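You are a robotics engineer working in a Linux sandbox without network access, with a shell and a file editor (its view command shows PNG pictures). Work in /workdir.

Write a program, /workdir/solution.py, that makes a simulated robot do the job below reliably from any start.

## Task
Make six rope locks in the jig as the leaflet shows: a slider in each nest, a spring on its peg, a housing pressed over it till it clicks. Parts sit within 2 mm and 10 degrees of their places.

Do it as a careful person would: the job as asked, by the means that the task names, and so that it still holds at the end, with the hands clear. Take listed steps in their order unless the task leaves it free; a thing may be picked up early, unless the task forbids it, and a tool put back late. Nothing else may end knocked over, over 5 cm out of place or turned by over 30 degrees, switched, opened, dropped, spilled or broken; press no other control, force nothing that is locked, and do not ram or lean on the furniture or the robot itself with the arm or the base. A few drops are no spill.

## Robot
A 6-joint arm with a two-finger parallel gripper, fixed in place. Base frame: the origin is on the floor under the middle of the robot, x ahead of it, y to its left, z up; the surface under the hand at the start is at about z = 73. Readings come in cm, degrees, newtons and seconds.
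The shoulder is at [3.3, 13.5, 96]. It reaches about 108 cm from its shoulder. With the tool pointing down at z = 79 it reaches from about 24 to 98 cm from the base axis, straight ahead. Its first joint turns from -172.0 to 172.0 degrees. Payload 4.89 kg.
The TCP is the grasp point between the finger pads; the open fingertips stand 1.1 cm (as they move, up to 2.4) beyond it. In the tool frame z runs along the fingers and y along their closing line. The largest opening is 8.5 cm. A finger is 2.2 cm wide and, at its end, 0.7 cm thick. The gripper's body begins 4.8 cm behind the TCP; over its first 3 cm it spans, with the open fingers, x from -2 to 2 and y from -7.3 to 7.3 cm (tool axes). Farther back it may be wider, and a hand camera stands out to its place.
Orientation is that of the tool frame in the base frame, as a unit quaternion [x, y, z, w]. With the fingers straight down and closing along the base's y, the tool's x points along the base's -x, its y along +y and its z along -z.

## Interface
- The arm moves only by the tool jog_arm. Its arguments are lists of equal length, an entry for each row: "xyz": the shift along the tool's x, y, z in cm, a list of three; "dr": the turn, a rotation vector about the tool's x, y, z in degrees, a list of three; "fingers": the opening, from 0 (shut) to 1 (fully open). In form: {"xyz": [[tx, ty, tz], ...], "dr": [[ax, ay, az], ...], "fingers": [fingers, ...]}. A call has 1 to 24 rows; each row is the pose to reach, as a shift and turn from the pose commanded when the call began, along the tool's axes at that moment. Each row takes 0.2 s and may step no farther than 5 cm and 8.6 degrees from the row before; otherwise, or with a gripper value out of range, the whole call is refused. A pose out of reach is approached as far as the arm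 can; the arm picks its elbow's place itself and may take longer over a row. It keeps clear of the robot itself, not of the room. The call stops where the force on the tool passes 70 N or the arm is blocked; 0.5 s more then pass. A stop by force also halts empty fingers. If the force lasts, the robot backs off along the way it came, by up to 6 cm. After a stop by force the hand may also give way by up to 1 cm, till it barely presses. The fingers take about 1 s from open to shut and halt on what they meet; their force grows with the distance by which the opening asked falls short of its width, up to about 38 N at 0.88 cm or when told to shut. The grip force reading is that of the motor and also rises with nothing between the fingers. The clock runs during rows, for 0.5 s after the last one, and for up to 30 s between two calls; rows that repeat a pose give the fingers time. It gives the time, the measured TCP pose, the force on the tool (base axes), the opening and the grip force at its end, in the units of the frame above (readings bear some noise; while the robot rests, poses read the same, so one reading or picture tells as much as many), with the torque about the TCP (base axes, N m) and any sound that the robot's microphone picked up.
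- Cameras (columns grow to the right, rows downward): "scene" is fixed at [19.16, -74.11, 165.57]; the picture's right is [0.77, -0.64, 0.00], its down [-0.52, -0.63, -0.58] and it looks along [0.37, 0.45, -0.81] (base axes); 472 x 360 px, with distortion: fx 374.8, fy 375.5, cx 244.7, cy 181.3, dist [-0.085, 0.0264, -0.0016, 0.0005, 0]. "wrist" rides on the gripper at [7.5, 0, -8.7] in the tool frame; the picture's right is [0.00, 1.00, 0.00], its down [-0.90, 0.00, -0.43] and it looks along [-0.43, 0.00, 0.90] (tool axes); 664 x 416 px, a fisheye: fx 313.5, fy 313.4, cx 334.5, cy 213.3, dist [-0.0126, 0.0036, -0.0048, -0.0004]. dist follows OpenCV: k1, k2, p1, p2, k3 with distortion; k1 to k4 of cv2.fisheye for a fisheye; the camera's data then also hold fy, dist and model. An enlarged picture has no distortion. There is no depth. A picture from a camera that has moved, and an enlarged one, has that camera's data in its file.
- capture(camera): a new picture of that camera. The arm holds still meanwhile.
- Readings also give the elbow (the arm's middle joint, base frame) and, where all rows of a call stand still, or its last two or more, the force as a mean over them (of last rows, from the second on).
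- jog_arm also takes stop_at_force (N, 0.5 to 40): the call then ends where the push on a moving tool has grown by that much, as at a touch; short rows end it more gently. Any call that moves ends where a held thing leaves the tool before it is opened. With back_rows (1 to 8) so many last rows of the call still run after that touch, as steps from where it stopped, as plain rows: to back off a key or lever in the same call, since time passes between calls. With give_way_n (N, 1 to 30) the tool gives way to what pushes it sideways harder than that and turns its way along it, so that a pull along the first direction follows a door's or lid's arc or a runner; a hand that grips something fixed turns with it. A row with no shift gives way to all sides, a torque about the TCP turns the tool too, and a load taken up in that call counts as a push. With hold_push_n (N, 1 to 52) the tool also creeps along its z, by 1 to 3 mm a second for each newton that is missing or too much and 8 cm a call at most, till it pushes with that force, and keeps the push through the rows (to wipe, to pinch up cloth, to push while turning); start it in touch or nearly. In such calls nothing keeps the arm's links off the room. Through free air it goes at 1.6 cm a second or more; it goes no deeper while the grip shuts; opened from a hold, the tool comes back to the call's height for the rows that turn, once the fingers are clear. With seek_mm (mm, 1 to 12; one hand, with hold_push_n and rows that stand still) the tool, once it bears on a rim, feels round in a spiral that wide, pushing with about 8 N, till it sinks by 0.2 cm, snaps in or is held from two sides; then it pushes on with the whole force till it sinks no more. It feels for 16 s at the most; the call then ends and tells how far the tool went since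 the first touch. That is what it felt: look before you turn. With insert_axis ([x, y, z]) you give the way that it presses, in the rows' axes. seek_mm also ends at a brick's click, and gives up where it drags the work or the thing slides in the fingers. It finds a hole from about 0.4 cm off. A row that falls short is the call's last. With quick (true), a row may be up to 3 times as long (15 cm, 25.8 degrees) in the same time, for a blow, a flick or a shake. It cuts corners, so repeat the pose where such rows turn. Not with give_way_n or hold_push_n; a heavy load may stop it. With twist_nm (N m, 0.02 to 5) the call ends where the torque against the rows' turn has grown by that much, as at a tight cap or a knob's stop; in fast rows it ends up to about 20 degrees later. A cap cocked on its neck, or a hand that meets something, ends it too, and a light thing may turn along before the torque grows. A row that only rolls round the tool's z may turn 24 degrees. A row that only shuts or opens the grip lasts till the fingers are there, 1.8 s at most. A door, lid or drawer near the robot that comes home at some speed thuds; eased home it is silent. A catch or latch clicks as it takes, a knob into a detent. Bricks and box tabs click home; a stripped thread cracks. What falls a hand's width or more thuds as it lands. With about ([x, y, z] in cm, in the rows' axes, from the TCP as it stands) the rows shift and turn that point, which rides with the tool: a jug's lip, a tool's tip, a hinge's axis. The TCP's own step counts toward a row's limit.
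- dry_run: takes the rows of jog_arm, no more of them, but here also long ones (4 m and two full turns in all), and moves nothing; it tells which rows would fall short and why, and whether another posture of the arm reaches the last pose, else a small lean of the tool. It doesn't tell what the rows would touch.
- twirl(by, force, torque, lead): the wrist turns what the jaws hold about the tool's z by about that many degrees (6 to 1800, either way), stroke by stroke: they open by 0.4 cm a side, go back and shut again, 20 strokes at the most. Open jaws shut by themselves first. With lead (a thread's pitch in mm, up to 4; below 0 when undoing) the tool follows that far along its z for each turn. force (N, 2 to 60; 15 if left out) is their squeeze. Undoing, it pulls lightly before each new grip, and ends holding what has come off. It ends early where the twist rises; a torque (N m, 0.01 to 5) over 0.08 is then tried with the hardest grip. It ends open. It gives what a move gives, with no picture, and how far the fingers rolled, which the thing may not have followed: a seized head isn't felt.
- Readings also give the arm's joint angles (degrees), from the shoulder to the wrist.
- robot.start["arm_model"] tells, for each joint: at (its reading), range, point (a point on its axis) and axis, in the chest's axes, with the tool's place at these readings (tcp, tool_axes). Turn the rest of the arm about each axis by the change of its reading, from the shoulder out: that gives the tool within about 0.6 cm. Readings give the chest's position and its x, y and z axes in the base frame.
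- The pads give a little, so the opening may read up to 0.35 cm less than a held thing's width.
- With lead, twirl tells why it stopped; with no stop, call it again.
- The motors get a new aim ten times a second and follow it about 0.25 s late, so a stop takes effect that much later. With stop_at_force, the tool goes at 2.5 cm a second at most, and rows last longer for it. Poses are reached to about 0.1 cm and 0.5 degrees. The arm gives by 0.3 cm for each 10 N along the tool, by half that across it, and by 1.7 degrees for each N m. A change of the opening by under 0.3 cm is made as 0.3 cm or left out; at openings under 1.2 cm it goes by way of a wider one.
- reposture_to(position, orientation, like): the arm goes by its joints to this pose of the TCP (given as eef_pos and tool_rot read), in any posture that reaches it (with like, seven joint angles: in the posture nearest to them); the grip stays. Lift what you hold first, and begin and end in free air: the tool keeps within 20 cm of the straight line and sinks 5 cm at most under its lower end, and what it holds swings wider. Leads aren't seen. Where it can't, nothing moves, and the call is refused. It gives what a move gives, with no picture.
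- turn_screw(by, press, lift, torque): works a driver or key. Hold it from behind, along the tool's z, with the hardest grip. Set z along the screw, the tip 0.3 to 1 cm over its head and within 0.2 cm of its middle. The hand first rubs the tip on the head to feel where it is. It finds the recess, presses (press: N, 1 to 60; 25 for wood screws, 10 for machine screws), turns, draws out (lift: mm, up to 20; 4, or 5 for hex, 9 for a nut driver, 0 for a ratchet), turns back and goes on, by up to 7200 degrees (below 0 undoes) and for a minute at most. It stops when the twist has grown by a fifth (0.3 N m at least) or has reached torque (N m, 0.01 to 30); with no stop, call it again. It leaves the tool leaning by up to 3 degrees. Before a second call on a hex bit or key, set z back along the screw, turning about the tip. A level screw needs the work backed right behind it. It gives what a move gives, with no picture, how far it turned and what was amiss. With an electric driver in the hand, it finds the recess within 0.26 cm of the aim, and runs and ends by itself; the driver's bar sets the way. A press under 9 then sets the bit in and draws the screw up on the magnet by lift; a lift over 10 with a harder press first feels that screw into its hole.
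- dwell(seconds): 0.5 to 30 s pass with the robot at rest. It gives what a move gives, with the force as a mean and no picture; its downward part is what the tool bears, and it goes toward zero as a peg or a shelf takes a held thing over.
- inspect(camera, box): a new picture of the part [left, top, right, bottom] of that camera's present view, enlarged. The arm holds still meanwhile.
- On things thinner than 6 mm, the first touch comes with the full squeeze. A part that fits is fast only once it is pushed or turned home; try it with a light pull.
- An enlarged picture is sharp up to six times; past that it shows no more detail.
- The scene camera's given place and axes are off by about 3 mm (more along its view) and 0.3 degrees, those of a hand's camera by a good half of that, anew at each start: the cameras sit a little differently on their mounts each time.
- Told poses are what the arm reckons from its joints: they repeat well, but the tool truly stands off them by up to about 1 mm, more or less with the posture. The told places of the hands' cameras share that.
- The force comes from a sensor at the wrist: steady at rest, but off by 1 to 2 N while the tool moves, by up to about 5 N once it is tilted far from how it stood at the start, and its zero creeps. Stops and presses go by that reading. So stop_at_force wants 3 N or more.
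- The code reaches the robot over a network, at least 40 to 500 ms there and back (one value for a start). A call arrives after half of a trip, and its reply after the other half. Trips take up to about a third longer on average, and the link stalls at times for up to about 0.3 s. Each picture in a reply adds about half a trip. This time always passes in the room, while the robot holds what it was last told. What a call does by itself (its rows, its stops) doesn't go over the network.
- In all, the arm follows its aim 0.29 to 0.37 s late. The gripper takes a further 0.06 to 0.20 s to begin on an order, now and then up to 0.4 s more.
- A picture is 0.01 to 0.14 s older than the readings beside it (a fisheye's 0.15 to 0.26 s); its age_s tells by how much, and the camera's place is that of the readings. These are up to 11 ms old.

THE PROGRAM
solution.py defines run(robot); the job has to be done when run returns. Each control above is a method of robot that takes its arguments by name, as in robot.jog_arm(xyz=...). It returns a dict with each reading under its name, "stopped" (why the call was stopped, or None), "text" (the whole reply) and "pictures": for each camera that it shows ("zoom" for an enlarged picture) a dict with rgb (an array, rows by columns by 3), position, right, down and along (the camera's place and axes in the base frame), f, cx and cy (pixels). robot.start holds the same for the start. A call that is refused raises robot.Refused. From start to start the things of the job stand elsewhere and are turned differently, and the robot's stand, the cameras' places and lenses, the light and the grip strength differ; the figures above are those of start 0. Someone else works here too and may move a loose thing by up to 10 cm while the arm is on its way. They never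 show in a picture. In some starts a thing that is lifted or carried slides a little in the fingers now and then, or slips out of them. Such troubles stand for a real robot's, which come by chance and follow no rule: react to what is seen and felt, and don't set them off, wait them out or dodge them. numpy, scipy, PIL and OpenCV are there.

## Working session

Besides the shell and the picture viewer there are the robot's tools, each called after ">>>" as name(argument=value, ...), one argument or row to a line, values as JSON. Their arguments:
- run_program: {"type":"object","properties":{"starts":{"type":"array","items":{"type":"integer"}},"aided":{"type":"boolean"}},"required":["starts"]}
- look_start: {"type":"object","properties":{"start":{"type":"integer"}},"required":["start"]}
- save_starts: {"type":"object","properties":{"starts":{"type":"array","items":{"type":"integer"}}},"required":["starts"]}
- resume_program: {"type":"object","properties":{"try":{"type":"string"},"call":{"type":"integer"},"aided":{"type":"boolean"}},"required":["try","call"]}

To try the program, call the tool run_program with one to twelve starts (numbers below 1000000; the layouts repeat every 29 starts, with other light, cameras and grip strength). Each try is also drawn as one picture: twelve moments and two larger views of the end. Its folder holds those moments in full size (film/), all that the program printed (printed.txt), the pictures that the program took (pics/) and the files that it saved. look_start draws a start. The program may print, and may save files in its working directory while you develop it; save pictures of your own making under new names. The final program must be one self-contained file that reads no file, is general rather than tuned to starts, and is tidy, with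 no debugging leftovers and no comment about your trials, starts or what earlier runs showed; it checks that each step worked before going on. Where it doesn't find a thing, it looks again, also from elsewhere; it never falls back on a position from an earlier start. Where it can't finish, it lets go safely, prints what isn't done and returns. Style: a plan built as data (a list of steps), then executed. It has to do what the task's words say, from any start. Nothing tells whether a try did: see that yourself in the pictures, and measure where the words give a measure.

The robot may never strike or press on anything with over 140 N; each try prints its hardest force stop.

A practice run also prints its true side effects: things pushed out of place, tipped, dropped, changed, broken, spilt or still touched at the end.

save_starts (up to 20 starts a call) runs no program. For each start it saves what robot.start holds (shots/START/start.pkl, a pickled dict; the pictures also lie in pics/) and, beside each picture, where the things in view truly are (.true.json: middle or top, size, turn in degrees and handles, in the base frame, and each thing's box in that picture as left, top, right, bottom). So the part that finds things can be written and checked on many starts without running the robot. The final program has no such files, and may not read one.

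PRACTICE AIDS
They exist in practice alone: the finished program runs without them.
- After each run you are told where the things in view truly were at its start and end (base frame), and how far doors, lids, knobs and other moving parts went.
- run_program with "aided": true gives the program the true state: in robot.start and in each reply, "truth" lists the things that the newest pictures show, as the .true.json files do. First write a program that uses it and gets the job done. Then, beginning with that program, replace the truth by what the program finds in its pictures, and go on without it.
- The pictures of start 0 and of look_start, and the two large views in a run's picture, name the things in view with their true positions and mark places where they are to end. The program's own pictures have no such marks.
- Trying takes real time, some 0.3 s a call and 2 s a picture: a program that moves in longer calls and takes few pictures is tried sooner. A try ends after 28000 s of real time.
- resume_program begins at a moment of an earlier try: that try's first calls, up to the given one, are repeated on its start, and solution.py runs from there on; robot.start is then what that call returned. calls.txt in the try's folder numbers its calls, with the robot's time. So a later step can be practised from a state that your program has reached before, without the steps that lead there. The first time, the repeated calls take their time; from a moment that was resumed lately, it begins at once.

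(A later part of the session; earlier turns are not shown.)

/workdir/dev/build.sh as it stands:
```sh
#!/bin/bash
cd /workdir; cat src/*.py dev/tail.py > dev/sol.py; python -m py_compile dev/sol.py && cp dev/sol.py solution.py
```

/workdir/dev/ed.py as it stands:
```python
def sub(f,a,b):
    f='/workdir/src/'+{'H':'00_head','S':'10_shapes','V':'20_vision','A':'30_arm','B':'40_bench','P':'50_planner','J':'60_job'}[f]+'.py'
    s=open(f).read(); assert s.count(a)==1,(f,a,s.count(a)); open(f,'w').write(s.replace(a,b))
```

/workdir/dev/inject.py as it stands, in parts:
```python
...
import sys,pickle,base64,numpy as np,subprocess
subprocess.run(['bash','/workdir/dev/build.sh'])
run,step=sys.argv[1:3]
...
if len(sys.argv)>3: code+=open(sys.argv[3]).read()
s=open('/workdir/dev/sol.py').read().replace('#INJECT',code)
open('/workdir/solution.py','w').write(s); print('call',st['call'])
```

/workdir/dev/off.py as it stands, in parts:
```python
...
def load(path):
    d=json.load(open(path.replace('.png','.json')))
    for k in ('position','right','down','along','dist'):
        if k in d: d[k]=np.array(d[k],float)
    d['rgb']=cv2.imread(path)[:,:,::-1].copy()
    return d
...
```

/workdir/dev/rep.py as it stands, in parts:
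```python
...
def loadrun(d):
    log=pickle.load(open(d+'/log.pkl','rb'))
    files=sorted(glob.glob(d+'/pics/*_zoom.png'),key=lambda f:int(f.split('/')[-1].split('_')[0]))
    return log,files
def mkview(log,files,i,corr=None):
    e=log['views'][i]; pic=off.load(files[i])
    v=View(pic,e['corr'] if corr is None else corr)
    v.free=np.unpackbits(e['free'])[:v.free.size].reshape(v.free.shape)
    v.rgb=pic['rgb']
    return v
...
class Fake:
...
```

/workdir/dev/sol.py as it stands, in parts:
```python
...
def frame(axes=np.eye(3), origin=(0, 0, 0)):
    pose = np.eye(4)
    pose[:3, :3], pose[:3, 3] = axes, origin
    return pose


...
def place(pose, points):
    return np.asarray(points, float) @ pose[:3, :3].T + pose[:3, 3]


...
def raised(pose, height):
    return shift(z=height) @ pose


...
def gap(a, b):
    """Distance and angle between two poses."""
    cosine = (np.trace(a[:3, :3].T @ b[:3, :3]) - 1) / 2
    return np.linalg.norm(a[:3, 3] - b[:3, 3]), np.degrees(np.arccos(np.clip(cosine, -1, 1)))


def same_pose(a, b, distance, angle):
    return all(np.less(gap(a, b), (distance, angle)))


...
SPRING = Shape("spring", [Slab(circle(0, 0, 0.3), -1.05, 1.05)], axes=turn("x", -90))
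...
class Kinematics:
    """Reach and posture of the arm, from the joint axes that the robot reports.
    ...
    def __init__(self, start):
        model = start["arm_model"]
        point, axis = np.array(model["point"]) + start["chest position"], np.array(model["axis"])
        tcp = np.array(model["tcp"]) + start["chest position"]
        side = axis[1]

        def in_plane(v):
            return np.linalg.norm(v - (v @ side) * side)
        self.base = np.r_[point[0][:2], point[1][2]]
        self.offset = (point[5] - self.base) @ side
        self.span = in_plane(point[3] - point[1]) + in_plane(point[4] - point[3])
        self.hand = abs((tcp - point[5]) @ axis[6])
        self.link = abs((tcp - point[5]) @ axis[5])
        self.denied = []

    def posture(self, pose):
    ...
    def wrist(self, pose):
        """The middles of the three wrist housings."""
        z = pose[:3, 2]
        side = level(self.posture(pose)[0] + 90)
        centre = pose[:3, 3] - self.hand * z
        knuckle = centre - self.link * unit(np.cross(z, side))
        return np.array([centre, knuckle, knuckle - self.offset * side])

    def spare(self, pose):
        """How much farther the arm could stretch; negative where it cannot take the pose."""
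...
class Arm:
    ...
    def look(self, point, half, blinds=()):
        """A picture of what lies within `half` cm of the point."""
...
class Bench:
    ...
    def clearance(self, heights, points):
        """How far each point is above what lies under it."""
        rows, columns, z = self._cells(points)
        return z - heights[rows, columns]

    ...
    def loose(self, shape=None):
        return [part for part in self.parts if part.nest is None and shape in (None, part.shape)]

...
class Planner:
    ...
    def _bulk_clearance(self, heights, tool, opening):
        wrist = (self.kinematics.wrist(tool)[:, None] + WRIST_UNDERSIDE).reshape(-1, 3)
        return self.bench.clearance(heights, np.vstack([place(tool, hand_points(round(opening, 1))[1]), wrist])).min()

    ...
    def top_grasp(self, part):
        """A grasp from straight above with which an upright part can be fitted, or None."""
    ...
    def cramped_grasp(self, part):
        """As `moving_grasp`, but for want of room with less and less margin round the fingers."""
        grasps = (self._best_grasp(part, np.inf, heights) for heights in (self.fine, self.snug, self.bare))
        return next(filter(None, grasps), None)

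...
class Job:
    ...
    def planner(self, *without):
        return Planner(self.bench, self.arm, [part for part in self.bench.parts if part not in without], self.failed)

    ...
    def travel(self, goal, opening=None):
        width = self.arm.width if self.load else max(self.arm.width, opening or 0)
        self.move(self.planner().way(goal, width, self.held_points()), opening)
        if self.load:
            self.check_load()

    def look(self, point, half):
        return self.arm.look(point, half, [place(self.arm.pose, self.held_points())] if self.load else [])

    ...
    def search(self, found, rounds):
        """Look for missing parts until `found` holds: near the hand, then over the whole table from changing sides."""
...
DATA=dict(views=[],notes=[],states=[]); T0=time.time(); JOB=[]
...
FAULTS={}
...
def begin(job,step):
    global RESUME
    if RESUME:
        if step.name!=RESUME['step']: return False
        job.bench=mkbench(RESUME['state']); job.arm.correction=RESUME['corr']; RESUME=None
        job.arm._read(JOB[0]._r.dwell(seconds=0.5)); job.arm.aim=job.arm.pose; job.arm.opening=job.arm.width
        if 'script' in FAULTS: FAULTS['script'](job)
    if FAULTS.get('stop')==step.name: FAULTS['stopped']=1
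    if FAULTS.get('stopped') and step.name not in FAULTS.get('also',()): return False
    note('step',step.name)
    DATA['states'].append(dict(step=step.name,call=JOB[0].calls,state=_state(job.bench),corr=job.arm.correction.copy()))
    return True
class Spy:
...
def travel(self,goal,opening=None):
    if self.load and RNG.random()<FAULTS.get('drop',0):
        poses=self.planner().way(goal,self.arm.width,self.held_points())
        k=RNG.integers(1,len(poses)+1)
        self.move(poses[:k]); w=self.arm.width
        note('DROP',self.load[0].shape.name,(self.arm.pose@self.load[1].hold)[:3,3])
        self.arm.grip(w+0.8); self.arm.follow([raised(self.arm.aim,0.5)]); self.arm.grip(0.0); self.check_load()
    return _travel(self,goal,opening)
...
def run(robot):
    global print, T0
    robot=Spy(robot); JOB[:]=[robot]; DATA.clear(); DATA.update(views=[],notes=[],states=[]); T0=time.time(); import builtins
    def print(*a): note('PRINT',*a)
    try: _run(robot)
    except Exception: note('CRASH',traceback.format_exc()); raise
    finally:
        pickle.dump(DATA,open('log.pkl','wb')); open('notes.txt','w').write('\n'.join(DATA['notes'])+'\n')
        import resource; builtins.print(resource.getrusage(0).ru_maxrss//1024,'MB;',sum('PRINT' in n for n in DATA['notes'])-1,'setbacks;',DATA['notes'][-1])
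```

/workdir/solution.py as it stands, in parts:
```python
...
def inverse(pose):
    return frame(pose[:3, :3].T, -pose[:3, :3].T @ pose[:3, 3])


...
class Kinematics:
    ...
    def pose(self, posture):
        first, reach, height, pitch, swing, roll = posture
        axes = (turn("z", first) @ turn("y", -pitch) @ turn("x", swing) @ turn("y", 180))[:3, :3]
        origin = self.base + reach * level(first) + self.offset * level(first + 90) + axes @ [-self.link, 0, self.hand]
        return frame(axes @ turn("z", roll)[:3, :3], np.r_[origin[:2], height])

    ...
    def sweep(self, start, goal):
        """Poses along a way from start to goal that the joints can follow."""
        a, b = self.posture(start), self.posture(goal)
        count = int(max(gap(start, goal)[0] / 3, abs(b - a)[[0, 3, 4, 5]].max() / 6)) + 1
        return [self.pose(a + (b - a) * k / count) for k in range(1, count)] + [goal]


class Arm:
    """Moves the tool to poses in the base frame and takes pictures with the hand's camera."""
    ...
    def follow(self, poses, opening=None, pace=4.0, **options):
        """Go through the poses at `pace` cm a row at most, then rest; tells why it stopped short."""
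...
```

```bash
cd /workdir/dev; python - <<'E'
from rep import *
log,files=loadrun('/workdir/runs/030_start21')
K=Kinematics(Fake(21).start)
for c in (35,37,39,40,41,58): print(c,log['texts'][c].replace('\n',' | ')[:800])
for m in log['moves'][15:25]:
    p=frame(Rotation.from_quat(m[3]).as_matrix(),m[2]); print(m[0],p[:3,3],K.posture(p),K.spare(p))
s=Fake(21).start; print(s['arm_model']['range'],s['chest position'],K.base)
E
```

```text
35 t: 109.7 | eef_pos: [-16.54, 73.29, 100.03] | tool_rot: [0.804, -0.594, 0.0, 0.002] | contact_force: [-0.1, 0.0, -0.2] | mean force: [-0.4, 0.42, 0.02] | torque: [0.01, -0.02, 0.0] | grip_width: 8.53 | grip_force: 0.2 | joint angles: [97.0, 38.9, 0.0, 58.2, 96.9, 89.8, -10.1] | elbow: [2.1, 26.39, 129.09] | joints allow a turn about the tool's z of: [180.0, -160.0] | chest position: [0.01, 0.0, 96.0] | chest axes: [[1.0, 0.0, 0.0], [0.0, 1.0, 0.0], [0.0, 0.0, 1.0]]
37 t: 113.7 | eef_pos: [-16.12, 51.43, 100.06] | tool_rot: [0.833, -0.553, -0.001, 0.0] | contact_force: [-0.1, 0.8, 0.0] | mean force: [0.02, 0.22, -0.31] | torque: [-0.11, -0.01, -0.01] | grip_width: 8.53 | grip_force: 0.1 | joint angles: [99.4, 10.2, 0.0, 100.1, 110.4, 90.0, -13.4] | elbow: [4.1, 7.3, 137.8] | joints allow a turn about the tool's z of: [180.0, -160.0] | chest position: [0.01, 0.0, 96.0] | chest axes: [[1.0, 0.0, 0.0], [0.0, 1.0, 0.0], [0.0, 0.0, 1.0]]
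39 t: 117.0 | eef_pos: [-7.43, 39.63, 100.1] | tool_rot: [0.816, -0.579, 0.0, 0.0] | contact_force: [0.2, 1.0, 0.0] | torque: [-0.15, 0.04, 0.0] | grip_width: 8.53 | grip_force: 0.1 | joint angles: [90.0, -9.7, 0.0, 120.0, 110.3, 90.0, -19.3] | elbow: [5.3, -7.08, 137.89] | out of reach, approached as far as the arm can: row 7 (row 7: the arm would meet the robot's body; short by 1.8 cm and 0.0 degrees) | joints allow a turn about the tool's z of: [190.0, -150.0] | chest position: [0.01, 0.0, 96.0] | chest axes: [[1.0, 0.0, 0.0], [0.0, 1.0, 0.0], [0.0, 0.0, 1.0]]
40 t: 118.6 | eef_pos: [-7.42, 39.63, 100.31] | tool_rot: [0.816, -0.579, 0.001, 0.001] | contact_force: [-0.4, 0.6, -0.4] | torque: [-0.1, -0.06, -0.01] | grip_width: 8.53 | grip_force: 0.3 | joint angles: [90.1, -9.7, 0.0, 119.7, 109.9, 90.0, -19.2] | elbow: [5.32, -7.19, 137.9] | out of reach, approached as far as the arm can: row 2 (row 2: the arm would meet the robot's body; short by 0.6 cm and 0.0 degrees) | joints allow a turn about the tool's z of: [190.0, -150.0] | chest position: [0.01, 0.0, 96.0] | chest axes: [[1.0, 0.0, 0.0], [0.0, 1.0, 0.0], [0.0, 0.0, 1.0]]
41 t: 120.0 | eef_pos: [-7.43, 39.65, 100.42] | tool_rot: [0.816, -0.579, 0.0, 0.0] | contact_force: [-0.2, 0.7, -0.5] | torque: [-0.11, -0.04, -0.02] | grip_width: 8.53 | grip_force: 0.0 | joint angles: [90.1, -9.8, 0.0, 119.5, 109.7, 90.0, -19.2] | elbow: [5.32, -7.19, 137.9] | out of reach, approached as far as the arm can: row 1 (row 1: the arm would meet the robot's body; short by 3.4 cm and 0.0 degrees) | joints allow a turn about the tool's z of: [190.0, -150.0] | chest position: [0.01, 0.0, 96.0] | chest axes: [[1.0, 0.0, 0.0], [0.0, 1.0, 0.0], [0.0, 0.0, 1.0]]
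58 t: 143.2 | eef_pos: [-7.43, 39.64, 100.5] | tool_rot: [0.816, -0.579, 0.001, 0.001] | contact_force: [0.1, 0.6, -0.8] | mean force: [0.02, 0.63, -0.91] | torque: [-0.09, 0.0, -0.01] | grip_width: 8.53 | grip_force: 0.1 | joint angles: [90.1, -9.8, 0.0, 119.4, 109.6, 90.0, -19.2] | elbow: [5.3, -7.29, 137.91] | joints allow a turn about the tool's z of: [190.0, -150.0] | chest position: [0.01, 0.0, 96.0] | chest axes: [[1.0, 0.0, 0.0], [0.0, 1.0, 0.0], [0.0, 0.0, 1.0]]
29 [ 31.51  50.48 100.12] [ 49.52  44.86 100.12   0.22  -0.07 -13.56] 28.423554282916086
31 [ 14.91  50.06 100.05] [ 64.61  39.08 100.05  -0.1    0.05 -15.25] 33.217413757309735
33 [ -1.43  50.09 100.09] [ 83.18  38.84 100.09   0.03  -0.16 -15.25] 33.407057501854254
35 [-16.54  73.29 100.03] [ 96.99  65.56 100.03  -0.17   0.16 -10.1 ] 10.064362326099697
37 [-16.12  51.43 100.06] [ 99.4   44.32 100.06   0.08   0.08 -13.45] 28.8983814134113
39 [ -7.43  39.63 100.1 ] [ 90.06  29.64 100.1   -0.     0.   -19.23] 40.47072067213899
40 [ -7.42  39.63 100.31] [ 90.06  29.71 100.31  -0.16  -0.03 -19.23] 40.25717455393407
41 [ -7.43  39.65 100.42] [ 90.06  29.66 100.42  -0.     0.   -19.23] 40.2347041998614
42 [ -7.43  39.64 100.5 ] [ 90.06  29.65 100.5   -0.     0.   -19.23] 40.186297389479044
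43 [ -7.43  39.64 100.5 ] [ 90.07  29.72 100.5   -0.16  -0.03 -19.21] 40.11570170937303
[[-170.0, 170.0], [-95.0, 112.0], [0.0, 0.0], [2.0, 164.0], [-66.0, 273.0], [-170.0, 170.0], [-175.0, 175.0]] [0.01, 0.0, 96.0] [ 6.01  0.   96.  ]
```

```bash
cd /workdir; python - <<'E'
import numpy as np
L=[l.split() for l in open('runs/028_start24/calls.txt') if l.split()[0].isdigit()]
t=np.array([float(l[1]) for l in L]); k=''.join(l[3][0] for l in L)
import re
for m in re.finditer(r'j{12,}',k): print(m.start()+1,m.end(),t[m.start()],np.diff(t[m.start()-1:m.end()+1]).round(1))
a=np.searchsorted(t,3400); b=np.searchsorted(t,4100)
print(a,k[a:b])
E
```

```text
1787 1810 4001.3 [3.1 1.8 1.5 2.4 2.3 2.5 2.3 2.3 2.5 2.5 2.4 2.3 2.5 2.3 2.5 2.4 2.5 2.5
 2.4 2.3 2.3 4.2 2.4 6.2 0.1]
1510 jijjjjijijjjjjjjjjjjijjjjjijijjjjjjjjjijijjjjjjjjjjijjjjjijijjjjjjjijijjjjjjjjjjijjjjjjijijjjjjjjjijijjjjjijijjjijijijjjjjjijijijjijijijijijijijijijijijijijijijijijijijjjjjjijijjjjjjjijijijijijijijijijijijijijijijijijijjjjjjijijjjijijijjjjjjijijijijijijijijijijijijijijijijijijjjjjjjjjjjjjjjjjjjjjjjjijijijijijijijijijiji
```

```bash
cd /workdir/dev; bash build.sh; cat >> ../solution.py <<'E'

def run(robot):
    import re
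    arm=Arm(robot); K=arm.kinematics; out={}
    arm.follow(K.sweep(arm.aim,K.pose([0,45,110,0,0,0])))
    for first in range(-120,121,15):
        for z in (78,88,100,111):
            for pitch in (-25,0,30):
                reaches=list(range(40,17,-2))
                poses=[K.pose([first*k/4,45,110,0,0,0]) for k in (1,2,3,4)]+[K.pose([first,45,z,pitch,0,0])]+[K.pose([first,r,z,pitch,0,0]) for r in reaches]
                steps=[inverse(arm.aim)@p for p in poses]
                try:
                    r=robot.dry_run(xyz=[s[:3,3].tolist() for s in steps],dr=[Rotation.from_matrix(s[:3,:3]).as_rotvec(degrees=True).tolist() for s in steps],fingers=[1.0]*len(steps))
                    out[first,z,pitch]=r['text']
                except robot.Refused as e: out[first,z,pitch]='REF '+str(e)
    pickle.dump(out,open('dry.pkl','wb')); print(out[90,100,0][:600]); print(out[0,100,0][:300], list(r))
E
```

```text
(no output)
```

>>> run_program(
  starts=[21,24],
  aided=true,
)

```text
start 21: the program ran to its end; ended at 110 s after 205 calls; force stops 0; side effects: none; picture: runs/031_start21/film.png
truly, at the start (base frame, cm): rope lock slider middle [53.7, 50.2, 74.3], turned 138.0 degrees; rope lock spring middle [35.4, 65.2, 75.0], turned -79.0 degrees; rope lock slider middle [76.6, 77.8, 74.3], turned 37.0 degrees; rope lock slider middle [37.5, 80.3, 74.3], turned -11.0 degrees; rope lock spring middle [39.1, 75.4, 74.0], turned -131.0 degrees; rope lock slider middle [37.7, 57.5, 74.3], turned -107.0 degrees; rope lock slider middle [25.5, 68.4, 75.3], turned -172.0 degrees; rope lock spring middle [48.5, 82.7, 74.0], turned -139.0 degrees; rope lock slider middle [76.4, 55.8, 74.3], turned -179.0 degrees; rope lock housing middle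 [23.2, 78.7, 73.6], turned 91.0 degrees; rope lock housing middle [0.0, 81.1, 73.6], turned -51.0 degrees; rope lock housing middle [30.4, 55.6, 73.6], turned -158.0 degrees; rope lock housing middle [8.0, 87.4, 73.6], turned -68.0 degrees; rope lock housing middle [11.5, 73.4, 74.6], turned 120.0 degrees; rope lock housing middle [29.3, 79.1, 73.6], turned -140.0 degrees; housing rack middle [6.4, 65.2, 73.9], turned -7.0 degrees
truly, at the end (base frame, cm): rope lock slider middle [53.7, 50.2, 74.3], turned 138.0 degrees; rope lock spring middle [35.4, 65.2, 75.0], turned -79.0 degrees; rope lock slider middle [76.6, 77.8, 74.3], turned 37.0 degrees; rope lock spring middle [63.8, 78.2, 74.0], turned 24.0 degrees; rope lock slider middle [37.5, 80.3, 74.3], turned -11.0 degrees; rope lock spring middle [39.1, 75.4, 74.0], turned -131.0 degrees; rope lock slider middle [37.7, 57.5, 74.3], turned -107.0 degrees; rope lock spring middle [45.1, 51.0, 74.0], turned 94.0 degrees; rope lock slider middle [25.5, 68.4, 75.3], turned -172.0 degrees; rope lock spring middle [48.5, 82.7, 74.0], turned -139.0 degrees; rope lock slider middle [76.4, 55.8, 74.3], turned -179.0 degrees; rope lock spring middle [73.7, 72.6, 74.0], turned 71.0 degrees; rope lock housing middle [23.2, 78.7, 73.6], turned 91.0 degrees; rope lock housing middle [0.0, 81.1, 73.6], turned -51.0 degrees; rope lock housing middle [30.4, 55.6, 73.6], turned -158.0 degrees; rope lock housing middle [8.0, 87.4, 73.6], turned -68.0 degrees
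would fall short: row 12, 13, 14, 15, 16, 17 (row 12: the arm would meet the robot's body; short by 1.6 cm and 0.0 degrees; no clear posture reaches the last pose from here; it does with the tool turned by [-30.0, 0.0, 0.0] degrees about the base axes)
every row is in reach ['stopped', 'text', 'would fall short', 'truth', 'pictures']

start 24: the program ran to its end; ended at 32 s after 205 calls; force stops 0; side effects: none; picture: runs/031_start24/film.png
truly, at the start (base frame, cm): rope lock slider middle [79.8, -44.9, 74.3], turned 138.0 degrees; rope lock slider middle [51.9, -48.2, 75.5], turned 102.0 degrees; rope lock slider middle [67.8, -35.7, 75.3], turned 25.0 degrees; rope lock slider middle [63.5, -31.0, 75.3], turned 169.0 degrees; rope lock slider middle [57.9, -31.7, 74.3], turned -147.0 degrees; rope lock slider middle [51.3, -59.0, 75.5], turned 64.0 degrees; rope lock housing middle [74.1, 0.7, 73.6], turned 16.0 degrees; rope lock housing middle [51.4, -20.4, 73.6], turned -140.0 degrees; rope lock housing middle [52.7, -32.0, 73.6], turned -109.0 degrees; rope lock housing middle [66.5, -22.8, 74.6], turned -74.0 degrees; rope lock housing middle [76.7, -7.3, 74.5], turned -125.0 degrees; rope lock housing middle [72.6, -20.3, 74.1], turned 64.0 degrees; slider rack middle [57.6, -54.5, 73.9], turned -109.0 degrees
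truly, at the end (base frame, cm): rope lock slider middle [79.8, -44.9, 74.3], turned 138.0 degrees; rope lock spring middle [74.8, -67.8, 75.2], turned -15.0 degrees; rope lock slider middle [51.9, -48.2, 75.5], turned 102.0 degrees; rope lock slider middle [67.8, -35.7, 75.3], turned 25.0 degrees; rope lock slider middle [63.5, -31.0, 75.3], turned 169.0 degrees; rope lock slider middle [57.9, -31.7, 74.3], turned -147.0 degrees; rope lock slider middle [51.3, -59.0, 75.5], turned 64.0 degrees; rope lock spring middle [65.2, -40.8, 75.0], turned -66.0 degrees; rope lock housing middle [74.1, 0.7, 73.6], turned 16.0 degrees; rope lock housing middle [51.4, -20.4, 73.6], turned -140.0 degrees; rope lock housing middle [52.7, -32.0, 73.6], turned -109.0 degrees; rope lock housing middle [66.5, -22.8, 74.6], turned -74.0 degrees; rope lock housing middle [76.7, -7.3, 74.5], turned -125.0 degrees; rope lock housing middle [72.6, -20.3, 74.1], turned 64.0 degrees; housing rack middle [68.0, -11.5, 73.9], turned -90.0 degrees
would fall short: row 12, 13, 14, 15, 16, 17 (row 12: the arm would meet the robot's body; short by 1.6 cm and 0.0 degrees; no clear posture reaches the last pose from here; it does with the tool turned by [-30.0, 0.0, 0.0] degrees about the base axes)
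every row is in reach ['stopped', 'text', 'would fall short', 'truth', 'pictures']
```

```bash
cd /workdir; python - <<'E'
import pickle,re,collections
o=pickle.load(open('runs/031_start21/dry.pkl','rb')); o2=pickle.load(open('runs/031_start24/dry.pkl','rb'))
print(sum(o[k][:30]!=o2[k][:30] for k in o))
print('        ',' '.join(f'{f:4d}' for f in range(-120,121,15)))
for z in (78,88,100,111):
  for p in (-25,0,30):
    row=[]
    for f in range(-120,121,15):
        m=re.search(r'row (\d+)',o[f,z,p]); row.append('   .' if not m else f'{40-2*(int(m[1])-6):4d}')
    print(f'{z:4d}{p:4d}',' '.join(row))
print(collections.Counter(re.search(r'\(row \d+: ([^;]*)',t)[1] for t in o.values() if '(row' in t))
E
```

```text
5
         -120 -105  -90  -75  -60  -45  -30  -15    0   15   30   45   60   75   90  105  120
  78 -25   44   22   24    .    .    .    .    .    .    .    .    .    .    .    .   18   22
  78   0   44    .    .    .    .    .    .    .    .    .    .    .    .    .    .    .    .
  78  30   44    .    .    .    .    .    .    .    .    .    .    .    .    .    .    .    .
  88 -25   44    .    .    .    .    .    .    .    .    .    .   18   18   20   22   26   32
  88   0   44    .    .    .    .    .    .    .    .    .    .    .   18   18   22   24   30
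  88  30   44    .    .    .    .    .    .    .    .    .    .    .    .    .    .    .   18
 100 -25   44    .    .    .    .    .    .    .    .    .    .   24   24   26   28   32   38
 100   0   44    .    .    .    .    .    .    .    .    .    .   24   24   26   28   32   36
 100  30   44    .    .    .    .    .    .    .    .    .    .   20   20   22   24   28   32
 111 -25   44    .    .    .    .    .    .    .    .    .    .   26   26   28   30   34   40
 111   0   44    .    .    .    .    .    .    .    .    .    .   26   26   28   30   34   40
 111  30   44    .    .    .    .    .    .    .    .    .    .   24   24   26   30   34   38
Counter({"the arm would meet the robot's body": 64})
```

```bash
cd /workdir/dev; python - <<'E'
from ed import sub
sub('A','''    ROLL_LIMIT = 170.0
''','''    ROLL_LIMIT, SWING_LIMIT = 170.0, 70.0
    NEAREST_BY_FIRST_JOINT = (30, 45, 75, 90, 105, 120), (19.5, 28, 30, 32, 36, 42)
''')
sub('A','''    def spare(self, pose):
        """How much farther the arm could stretch; negative where it cannot take the pose."""
        first, reach, _, pitch, swing, roll = self.posture(pose)
        rise = self.wrist(pose)[1][2] - self.base[2]
        nearest = 29 if rise < -7 else 27 if abs(first) > 95 or pitch < -20 else 19.5
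        if (abs(roll) > self.ROLL_LIMIT or abs(swing) > 70 or reach < nearest
                or any(same_pose(pose, other, 4, 20) for other in self.denied)):
            return -1.0
        return self.span - 0.25 - np.hypot(reach, rise)
''','''    def _margins(self, pose):
        """How much farther the arm could stretch, draw in, roll and swing, and its distance from denied poses."""
        first, reach, _, pitch, swing, roll = self.posture(pose)
        rise = self.wrist(pose)[1][2] - self.base[2]
        nearest = max(29 if rise < -7 else 27 if pitch < -20 else 0, np.interp(first, *self.NEAREST_BY_FIRST_JOINT))
        return [self.span - 0.25 - np.hypot(reach, rise), reach - nearest,
                (self.ROLL_LIMIT - abs(roll)) / 10, (self.SWING_LIMIT - abs(swing)) / 10,
                *(np.divide(gap(pose, other), (4, 20)).max() - 1 for other in self.denied)]

    def spare(self, pose):
        """How far the pose lies within the arm's limits, roughly in cm; negative where the arm cannot take it."""
        return min(self._margins(pose))
''')
sub('A',"        while self.spare(self.pose(posture)) < 0 and posture[1] > 40:","        while self._margins(self.pose(posture))[0] < 0 and posture[1] > 40:")
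sub('P','''        """The lowest way over everything between two poses, or None."""
''','''        """The lowest way over everything between two poses, within the arm's limits or back toward them, or None."""
''')
sub('P','''            if all(self.bench.clearance(self.ceiling, place(pose, ends)).min() > 1.0
                   and self.kinematics.spare(pose) > -0.2 and self._bulk_clearance(self.ceiling, pose, opening) > 1.5
                   for pose in poses):
                return poses + [goal]
''','''            spares = itertools.pairwise(map(self.kinematics.spare, [start] + poses))
            if (all(after > min(before - 0.02, -0.2) for before, after in spares)
                    and all(self.bench.clearance(self.ceiling, place(pose, ends)).min() > 1.0
                            and self._bulk_clearance(self.ceiling, pose, opening) > 1.5 for pose in poses)):
                return poses + [goal]
''')
sub('J','''        self.arm.follow([raised(self.arm.pose, 3.0)], pace=0.5, stop_at_force=15)
''','''        if self.arm.pose[2, 3] < self.bench.table + 12:
            self.arm.follow([raised(self.arm.pose, 3.0)], pace=0.5, stop_at_force=15)
''')
E
bash build.sh; cat > h1.py <<'E'
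from rep import *
log,files=loadrun('/workdir/runs/030_start24'); corr=log['views'][-1]['corr']
rows=[]
for i in (1,3,5,13):
    v=mkview(log,files,i,corr); print(v.typical_scale)
    k=max(3,int(0.22*v.typical_scale)|1)
    disc=cv2.getStructuringElement(cv2.MORPH_ELLIPSE,(k,k))
    shade=np.log(v.image.mean(2)+20); gx=cv2.Sobel(shade,cv2.CV_32F,1,0)/8; gy=cv2.Sobel(shade,cv2.CV_32F,0,1)/8
    s=max(1.5,0.07*v.typical_scale); xx,yy,xy=(cv2.GaussianBlur(a,(0,0),s) for a in (gx*gx,gy*gy,gx*gy))
    lo=np.sqrt(np.maximum((xx+yy)/2-np.sqrt(((xx-yy)/2)**2+xy**2),0))
    g=lambda a:cv2.cvtColor(np.uint8(np.clip(a,0,1)*255),cv2.COLOR_GRAY2BGR)
    rows.append(np.hstack([v.rgb[:,:,::-1],g(v.glitter),g(lo*20)]))
cv2.imwrite('o.png',cv2.resize(np.vstack(rows),None,fx=.7,fy=.7,interpolation=cv2.INTER_AREA))
E
python h1.py
```

```text
32.47328977297886
29.763397663208
29.821527608260407
22.138484270447087
```

View /workdir/dev/o.png

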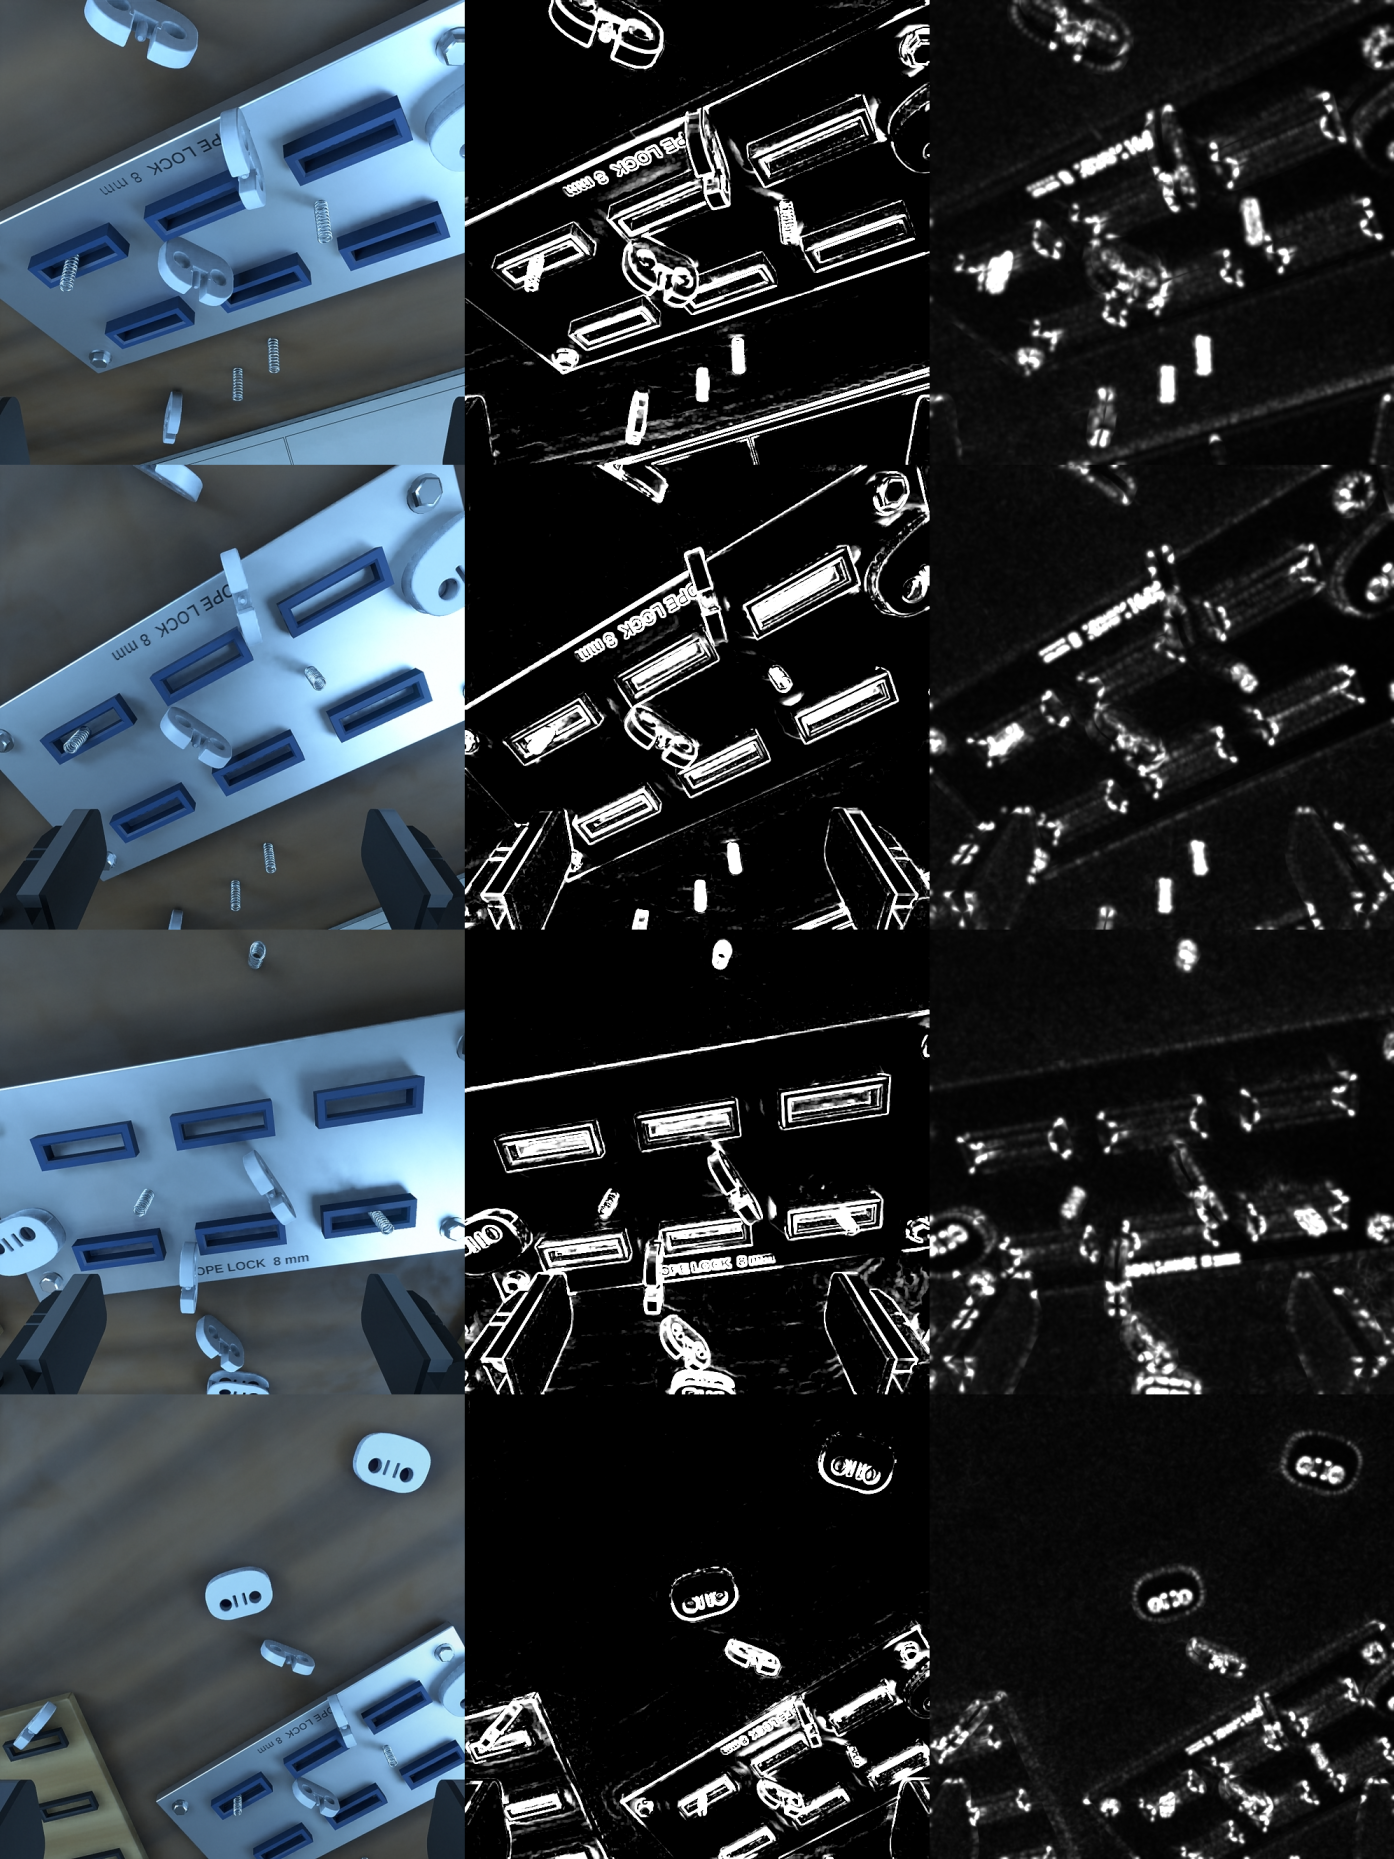

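```bash
cd /workdir/dev; python - <<'E'
from rep import *
seen={}
for f in sorted(glob.glob('../runs/0[12]*/log.pkl')):
    s=int(f.split('start')[1].split('/')[0])
    try: log=pickle.load(open(f,'rb')); st=[x for x in log['states'] if x['step']=='clear the jig'][0]['state']
    except Exception: continue
    seen[s]=[(f"{sc:.2f}"+('L' if abs(p[2,1])<.5 else '')+('^' if p[2,3]>74.5 else '')) for n,p,sc,_ in st[2] if n=='spring']
for s in sorted(seen): print(s,*seen[s])
E
cd ..; sed -i "s/#INJECT/FAULTS.update(stop='clear the jig')/" solution.py
```

```text
4 0.85 0.87 0.79 0.84 0.78 0.75
5 0.77 0.60^ 0.82 0.81 0.64 0.75
9 0.57^ 0.84 0.85 0.86 0.75 0.87
10 0.67 0.81 0.68 0.73 0.80 0.84
11 0.85 0.84 0.85 0.79 0.80 0.83
12 0.58^ 0.54 0.85 0.79 0.83 0.76
13 0.79 0.82^ 0.87 0.88 0.85 0.77
14 0.78 0.79^ 0.83 0.61L 0.81 0.82
15 0.57^ 0.79 0.73 0.80 0.82 0.73
17 0.39^ 0.70^ 0.86 0.74 0.85 0.85
18 0.76 0.60^ 0.67 0.73 0.67 0.78
19 0.85 0.85 0.83 0.54^ 0.84 0.78
29 0.84 0.83 0.84 0.72 0.84 0.82
30 0.58^ 0.76 0.81 0.77 0.79 0.75
35 0.75 0.77 0.79 0.74 0.80 0.78
36 0.53^ 0.74 0.80 0.74 0.77 0.76
42 0.79 0.81^ 0.84 0.87 0.82 0.75
```

```bash
cd /workdir/dev; python - <<'E'
s=open('tail.py').read()
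s=s.replace("    if FAULTS.get('stop')==step.name: FAULTS['stopped']=1\n","    if FAULTS.get('stop')==step.name: FAULTS['stopped']=1; FAULTS.get('atstop',id)(job)\n")
s=s.replace("'setbacks;',DATA['notes'][-1])","'setbacks;',DATA['notes'][-1][:110])")
open('tail.py','w').write(s)
E
cat > mk.py <<'E'
import sys,subprocess
subprocess.run(['bash','/workdir/dev/build.sh'])
s=open('/workdir/dev/sol.py').read().replace('#INJECT',open(sys.argv[1]).read()); open('/workdir/solution.py','w').write(s)
E
cat > x_close.py <<'E'
def _close(job):
    for part in job.bench.loose(SPRING):
        g=job.planner(part).top_grasp(part) or job.planner(part).cramped_grasp(part)
        if g: job.travel(g.standoff,g.opening); job.look(part.centre,5)
FAULTS.update(stop='clear the jig',atstop=_close)
E
python mk.py x_close.py
```

```text
(no output)
```

>>> run_program(
  starts=[5,12,14,17,21],
  aided=true,
)

```text
start 5: the program ran to its end; ended at 117 s after 49 calls; force stops 0; side effects: none; picture: runs/032_start5/film.png
truly, at the start (base frame, cm): rope lock slider middle [51.8, -25.0, 74.3], turned 113.0 degrees; rope lock spring middle [55.2, -60.6, 74.0], turned 91.0 degrees; rope lock slider middle [70.5, -35.0, 73.3], turned -116.0 degrees; rope lock slider middle [79.2, -69.6, 74.3], turned 98.0 degrees; rope lock slider middle [46.3, -28.4, 74.3], turned -13.0 degrees; rope lock slider middle [75.3, -41.1, 74.3], turned 160.0 degrees; rope lock spring middle [50.5, -67.9, 74.0], turned 42.0 degrees; rope lock slider middle [78.1, -53.5, 74.3], turned -35.0 degrees; rope lock housing middle [44.7, -21.3, 73.6], turned -80.0 degrees; rope lock housing middle [43.7, -0.5, 73.6], turned -136.0 degrees; rope lock housing middle [59.8, 4.5, 73.6], turned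 25.0 degrees; rope lock housing middle [75.9, -33.5, 73.6], turned 47.0 degrees; rope lock housing middle [62.4, -20.2, 74.6], turned -83.0 degrees; rope lock housing middle [45.1, -11.6, 73.6], turned -8.0 degrees; housing rack middle [63.0, -6.5, 73.9], turned -90.0 degrees; slider rack middle [63.0, -51.5, 73.9], turned -90.0 degrees
truly, at the end (base frame, cm): rope lock slider middle [51.8, -25.0, 74.3], turned 113.0 degrees; rope lock slider middle [70.5, -35.0, 73.3], turned -116.0 degrees; rope lock slider middle [79.2, -69.6, 74.3], turned 98.0 degrees; rope lock slider middle [46.3, -28.4, 74.3], turned -13.0 degrees; rope lock slider middle [75.3, -41.1, 74.3], turned 160.0 degrees; rope lock spring middle [50.5, -67.9, 74.0], turned 42.0 degrees; rope lock slider middle [78.1, -53.5, 74.3], turned -35.0 degrees; rope lock spring middle [61.3, -33.8, 75.0], turned -22.0 degrees; rope lock housing middle [44.7, -21.3, 73.6], turned -80.0 degrees; rope lock housing middle [59.8, 4.5, 73.6], turned 25.0 degrees; rope lock housing middle [75.9, -33.5, 73.6], turned 47.0 degrees; rope lock housing middle [62.4, -20.2, 74.6], turned -83.0 degrees; rope lock housing middle [45.1, -11.6, 73.6], turned -8.0 degrees; spring rack middle [63.0, -64.0, 73.9], turned -90.0 degrees; slider rack middle [63.0, -51.5, 73.9], turned -90.0 degrees
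406 MB; 0 setbacks;  125s c49 v21 PRINT Not fitted: slider 1, slider 2, slider 3, slider 4, slider 5, slider 6, spring 1, spring 2

start 12: the program ran to its end; ended at 112 s after 46 calls; force stops 0; side effects: none; picture: runs/032_start12/film.png
truly, at the start (base frame, cm): rope lock slider middle [58.4, -62.5, 74.3], turned -75.0 degrees; rope lock slider middle [73.8, -50.6, 75.3], turned 125.0 degrees; rope lock slider middle [75.2, -56.8, 73.3], turned -120.0 degrees; rope lock slider middle [78.1, -72.6, 74.3], turned -163.0 degrees; rope lock slider middle [64.7, -68.4, 75.5], turned 35.0 degrees; rope lock slider middle [54.8, -79.9, 74.3], turned -141.0 degrees; rope lock housing middle [54.2, -47.8, 73.6], turned -157.0 degrees; rope lock housing middle [79.2, -36.7, 73.6], turned -148.0 degrees; rope lock housing middle [61.1, -50.6, 74.1], turned -104.0 degrees; rope lock housing middle [52.0, -37.2, 73.6], turned 63.0 degrees; rope lock housing middle [61.3, -10.2, 73.6], turned 77.0 degrees; rope lock housing middle [67.2, -34.3, 74.6], turned -66.0 degrees
truly, at the end (base frame, cm): rope lock slider middle [58.4, -62.5, 74.3], turned -75.0 degrees; rope lock slider middle [73.8, -50.6, 75.3], turned 125.0 degrees; rope lock slider middle [75.2, -56.8, 73.3], turned -120.0 degrees; rope lock spring middle [61.5, -88.1, 74.0], turned 11.0 degrees; rope lock slider middle [78.1, -72.6, 74.3], turned -163.0 degrees; rope lock spring middle [78.5, -75.1, 74.0], turned 116.0 degrees; rope lock slider middle [64.7, -68.4, 75.5], turned 35.0 degrees; rope lock slider middle [54.8, -79.9, 74.3], turned -141.0 degrees; rope lock spring middle [83.9, -72.3, 74.0], turned -57.0 degrees; rope lock housing middle [54.2, -47.8, 73.6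], turned -157.0 degrees; rope lock housing middle [79.2, -36.7, 73.6], turned -148.0 degrees; rope lock housing middle [61.1, -50.6, 74.1], turned -104.0 degrees; rope lock housing middle [52.0, -37.2, 73.6], turned 63.0 degrees; rope lock housing middle [61.3, -10.2, 73.6], turned 77.0 degrees; rope lock housing middle [67.2, -34.3, 74.6], turned -66.0 degrees; spring rack middle [68.0, -79.0, 73.9], turned -90.0 degrees
475 MB; 0 setbacks;  131s c46 v20 PRINT Not fitted: slider 1, slider 2, slider 3, slider 4, slider 5, slider 6, spring 1, spring 2

start 14: the program ran to its end; ended at 160 s after 66 calls; force stops 0; side effects: none; picture: runs/032_start14/film.png
truly, at the start (base frame, cm): rope lock slider middle [51.8, -45.2, 74.3], turned 160.0 degrees; rope lock slider middle [63.4, -37.2, 75.3], turned -41.0 degrees; rope lock spring middle [69.7, -63.6, 75.2], turned -45.0 degrees; rope lock slider middle [72.3, -69.9, 74.3], turned -37.0 degrees; rope lock spring middle [59.4, -68.1, 74.0], turned -153.0 degrees; rope lock slider middle [72.2, -32.9, 74.3], turned 12.0 degrees; rope lock spring middle [54.8, -40.0, 74.0], turned 115.0 degrees; rope lock slider middle [76.7, -21.7, 74.3], turned -13.0 degrees; rope lock spring middle [68.6, -69.7, 74.0], turned -119.0 degrees; rope lock slider middle [47.6, -59.6, 74.3], turned 28.0 degrees; rope lock spring middle [75.6, -62.5, 74.0], turned 25.0 degrees; rope lock housing middle [64.7, 0.0, 74.8], turned -90.0 degrees; rope lock housing middle [72.5, -23.1, 73.6], turned -91.0 degrees; rope lock housing middle [61.7, -17.5, 74.6], turned -41.0 degrees; rope lock housing middle [36.9, -23.8, 73.6], turned -76.0 degrees; rope lock housing middle [54.9, -21.7, 73.6], turned -76.0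 degrees
truly, at the end (base frame, cm): rope lock slider middle [51.8, -45.2, 74.3], turned 160.0 degrees; rope lock slider middle [63.4, -37.2, 75.3], turned -41.0 degrees; rope lock slider middle [72.3, -69.9, 74.3], turned -37.0 degrees; rope lock slider middle [72.2, -32.9, 74.3], turned 12.0 degrees; rope lock spring middle [54.8, -40.0, 74.0], turned 115.0 degrees; rope lock slider middle [76.7, -21.7, 74.3], turned -13.0 degrees; rope lock spring middle [68.6, -69.7, 74.0], turned -119.0 degrees; rope lock slider middle [47.6, -59.6, 74.3], turned 28.0 degrees; rope lock housing middle [64.7, 0.0, 74.8], turned -90.0 degrees; rope lock housing middle [72.5, -23.1, 73.6], turned -91.0 degrees; rope lock housing middle [61.7, -17.5, 74.6], turned -41.0 degrees; rope lock housing middle [36.9, -23.8, 73.6], turned -76.0 degrees; rope lock housing middle [54.9, -21.7, 73.6], turned -76.0 degrees; rope lock housing middle [76.5, -11.7, 73.6], turned 113.0 degrees; spring rack middle [63.0, -64.0, 73.9], turned -90.0 degrees; slider rack middle [60.8, -51.1, 73.9], turned -103.0 degrees
544 MB; 0 setbacks;  173s c66 v30 PRINT Not fitted: slider 1, slider 2, slider 3, slider 4, slider 5, slider 6, spring 1, spring 2

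start 17: the program ran to its end; ended at 148 s after 66 calls; force stops 0; side effects: none; picture: runs/032_start17/film.png
truly, at the start (base frame, cm): rope lock slider middle [71.5, -23.1, 74.3], turned -170.0 degrees; rope lock slider middle [59.3, -69.7, 74.3], turned 113.0 degrees; rope lock slider middle [52.2, -35.3, 74.3], turned -170.0 degrees; rope lock slider middle [47.1, -41.5, 74.3], turned 80.0 degrees; rope lock slider middle [59.3, -52.1, 75.5], turned -43.0 degrees; rope lock slider middle [72.7, -35.2, 74.3], turned -38.0 degrees; rope lock housing middle [70.3, -14.8, 73.6], turned -67.0 degrees; rope lock housing middle [77.2, -11.1, 73.6], turned 178.0 degrees; rope lock housing middle [44.9, -16.5, 73.6], turned 27.0 degrees; rope lock housing middle [73.3, -29.0, 73.6], turned 119.0 degrees; rope lock housing middle [76.4, -20.4, 73.6], turned -43.0 degrees; rope lock housing middle [58.6, -10.4, 74.2], turned -15.0 degrees
truly, at the end (base frame, cm): rope lock slider middle [71.5, -23.1, 74.3], turned -170.0 degrees; rope lock spring middle [50.6, -42.6, 74.0], turned -68.0 degrees; rope lock slider middle [59.3, -69.7, 74.3], turned 113.0 degrees; rope lock slider middle [52.2, -35.3, 74.3], turned -170.0 degrees; rope lock slider middle [47.1, -41.5, 74.3], turned 80.0 degrees; rope lock slider middle [59.3, -52.1, 75.5], turned -43.0 degrees; rope lock spring middle [58.3, -27.7, 75.0], turned -66.0 degrees; rope lock slider middle [72.7, -35.2, 74.3], turned -38.0 degrees; rope lock housing middle [70.3, -14.8, 73.6], turned -67.0 degrees; rope lock housing middle [77.2, -11.1, 73.6], turned 178.0 degrees; rope lock housing middle [44.9, -16.5, 73.6], turned 27.0 degrees; rope lock housing middle [73.3, -29.0,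 73.6], turned 119.0 degrees; rope lock housing middle [76.4, -20.4, 73.6], turned -43.0 degrees; rope lock housing middle [58.6, -10.4, 74.2], turned -15.0 degrees; slider rack middle [62.1, -50.4, 73.9], turned -87.0 degrees; spring rack middle [64.9, -62.6, 73.9], turned -84.0 degrees
542 MB; 0 setbacks;  143s c66 v30 PRINT Not fitted: slider 1, slider 2, slider 3, slider 4, slider 5, slider 6, spring 1, spring 2

start 21: the program ran to its end; ended at 198 s after 64 calls; force stops 0; side effects: none; picture: runs/032_start21/film.png
truly, at the start (base frame, cm): rope lock slider middle [53.7, 50.2, 74.3], turned 138.0 degrees; rope lock spring middle [35.4, 65.2, 75.0], turned -79.0 degrees; rope lock slider middle [76.6, 77.8, 74.3], turned 37.0 degrees; rope lock slider middle [37.5, 80.3, 74.3], turned -11.0 degrees; rope lock spring middle [39.1, 75.4, 74.0], turned -131.0 degrees; rope lock slider middle [37.7, 57.5, 74.3], turned -107.0 degrees; rope lock slider middle [25.5, 68.4, 75.3], turned -172.0 degrees; rope lock spring middle [48.5, 82.7, 74.0], turned -139.0 degrees; rope lock slider middle [76.4, 55.8, 74.3], turned -179.0 degrees; rope lock housing middle [23.2, 78.7, 73.6], turned 91.0 degrees; rope lock housing middle [0.0, 81.1, 73.6], turned -51.0 degrees; rope lock housing middle [30.4, 55.6, 73.6], turned -158.0 degrees; rope lock housing middle [8.0, 87.4, 73.6], turned -68.0 degrees; rope lock housing middle [11.5, 73.4, 74.6], turned 120.0 degrees; rope lock housing middle [29.3, 79.1, 73.6], turned -140.0 degrees; housing rack middle [6.4, 65.2, 73.9], turned -7.0 degrees
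truly, at the end (base frame, cm): rope lock slider middle [53.7, 50.2, 74.3], turned 138.0 degrees; rope lock spring middle [35.4, 65.2, 75.0], turned -79.0 degrees; rope lock slider middle [76.6, 77.8, 74.3], turned 37.0 degrees; rope lock slider middle [37.5, 80.3, 74.3], turned -11.0 degrees; rope lock slider middle [37.7, 57.5, 74.3], turned -107.0 degrees; rope lock spring middle [45.1, 51.0, 74.0], turned 94.0 degrees; rope lock slider middle [25.5, 68.4, 75.3], turned -172.0 degrees; rope lock slider middle [76.4, 55.8, 74.3], turned -179.0 degrees; rope lock housing middle [23.2, 78.7, 73.6], turned 91.0 degrees; rope lock housing middle [0.0, 81.1, 73.6], turned -51.0 degrees; rope lock housing middle [30.4, 55.6, 73.6], turned -158.0 degrees; rope lock housing middle [8.0, 87.4, 73.6], turned -68.0 degrees; rope lock housing middle [11.5, 73.4, 74.6], turned 120.0 degrees; rope lock housing middle [29.3, 79.1, 73.6], turned -140.0 degrees; slider rack middle [56.5, 68.0, 73.9], turned 0.0 degrees; spring rack middle [69.0, 68.0, 73.9], turned 0.0 degrees
525 MB; 0 setbacks;  198s c64 v29 PRINT Not fitted: slider 1, slider 2, slider 3, slider 4, slider 5, slider 6, spring 1, spring 2
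```

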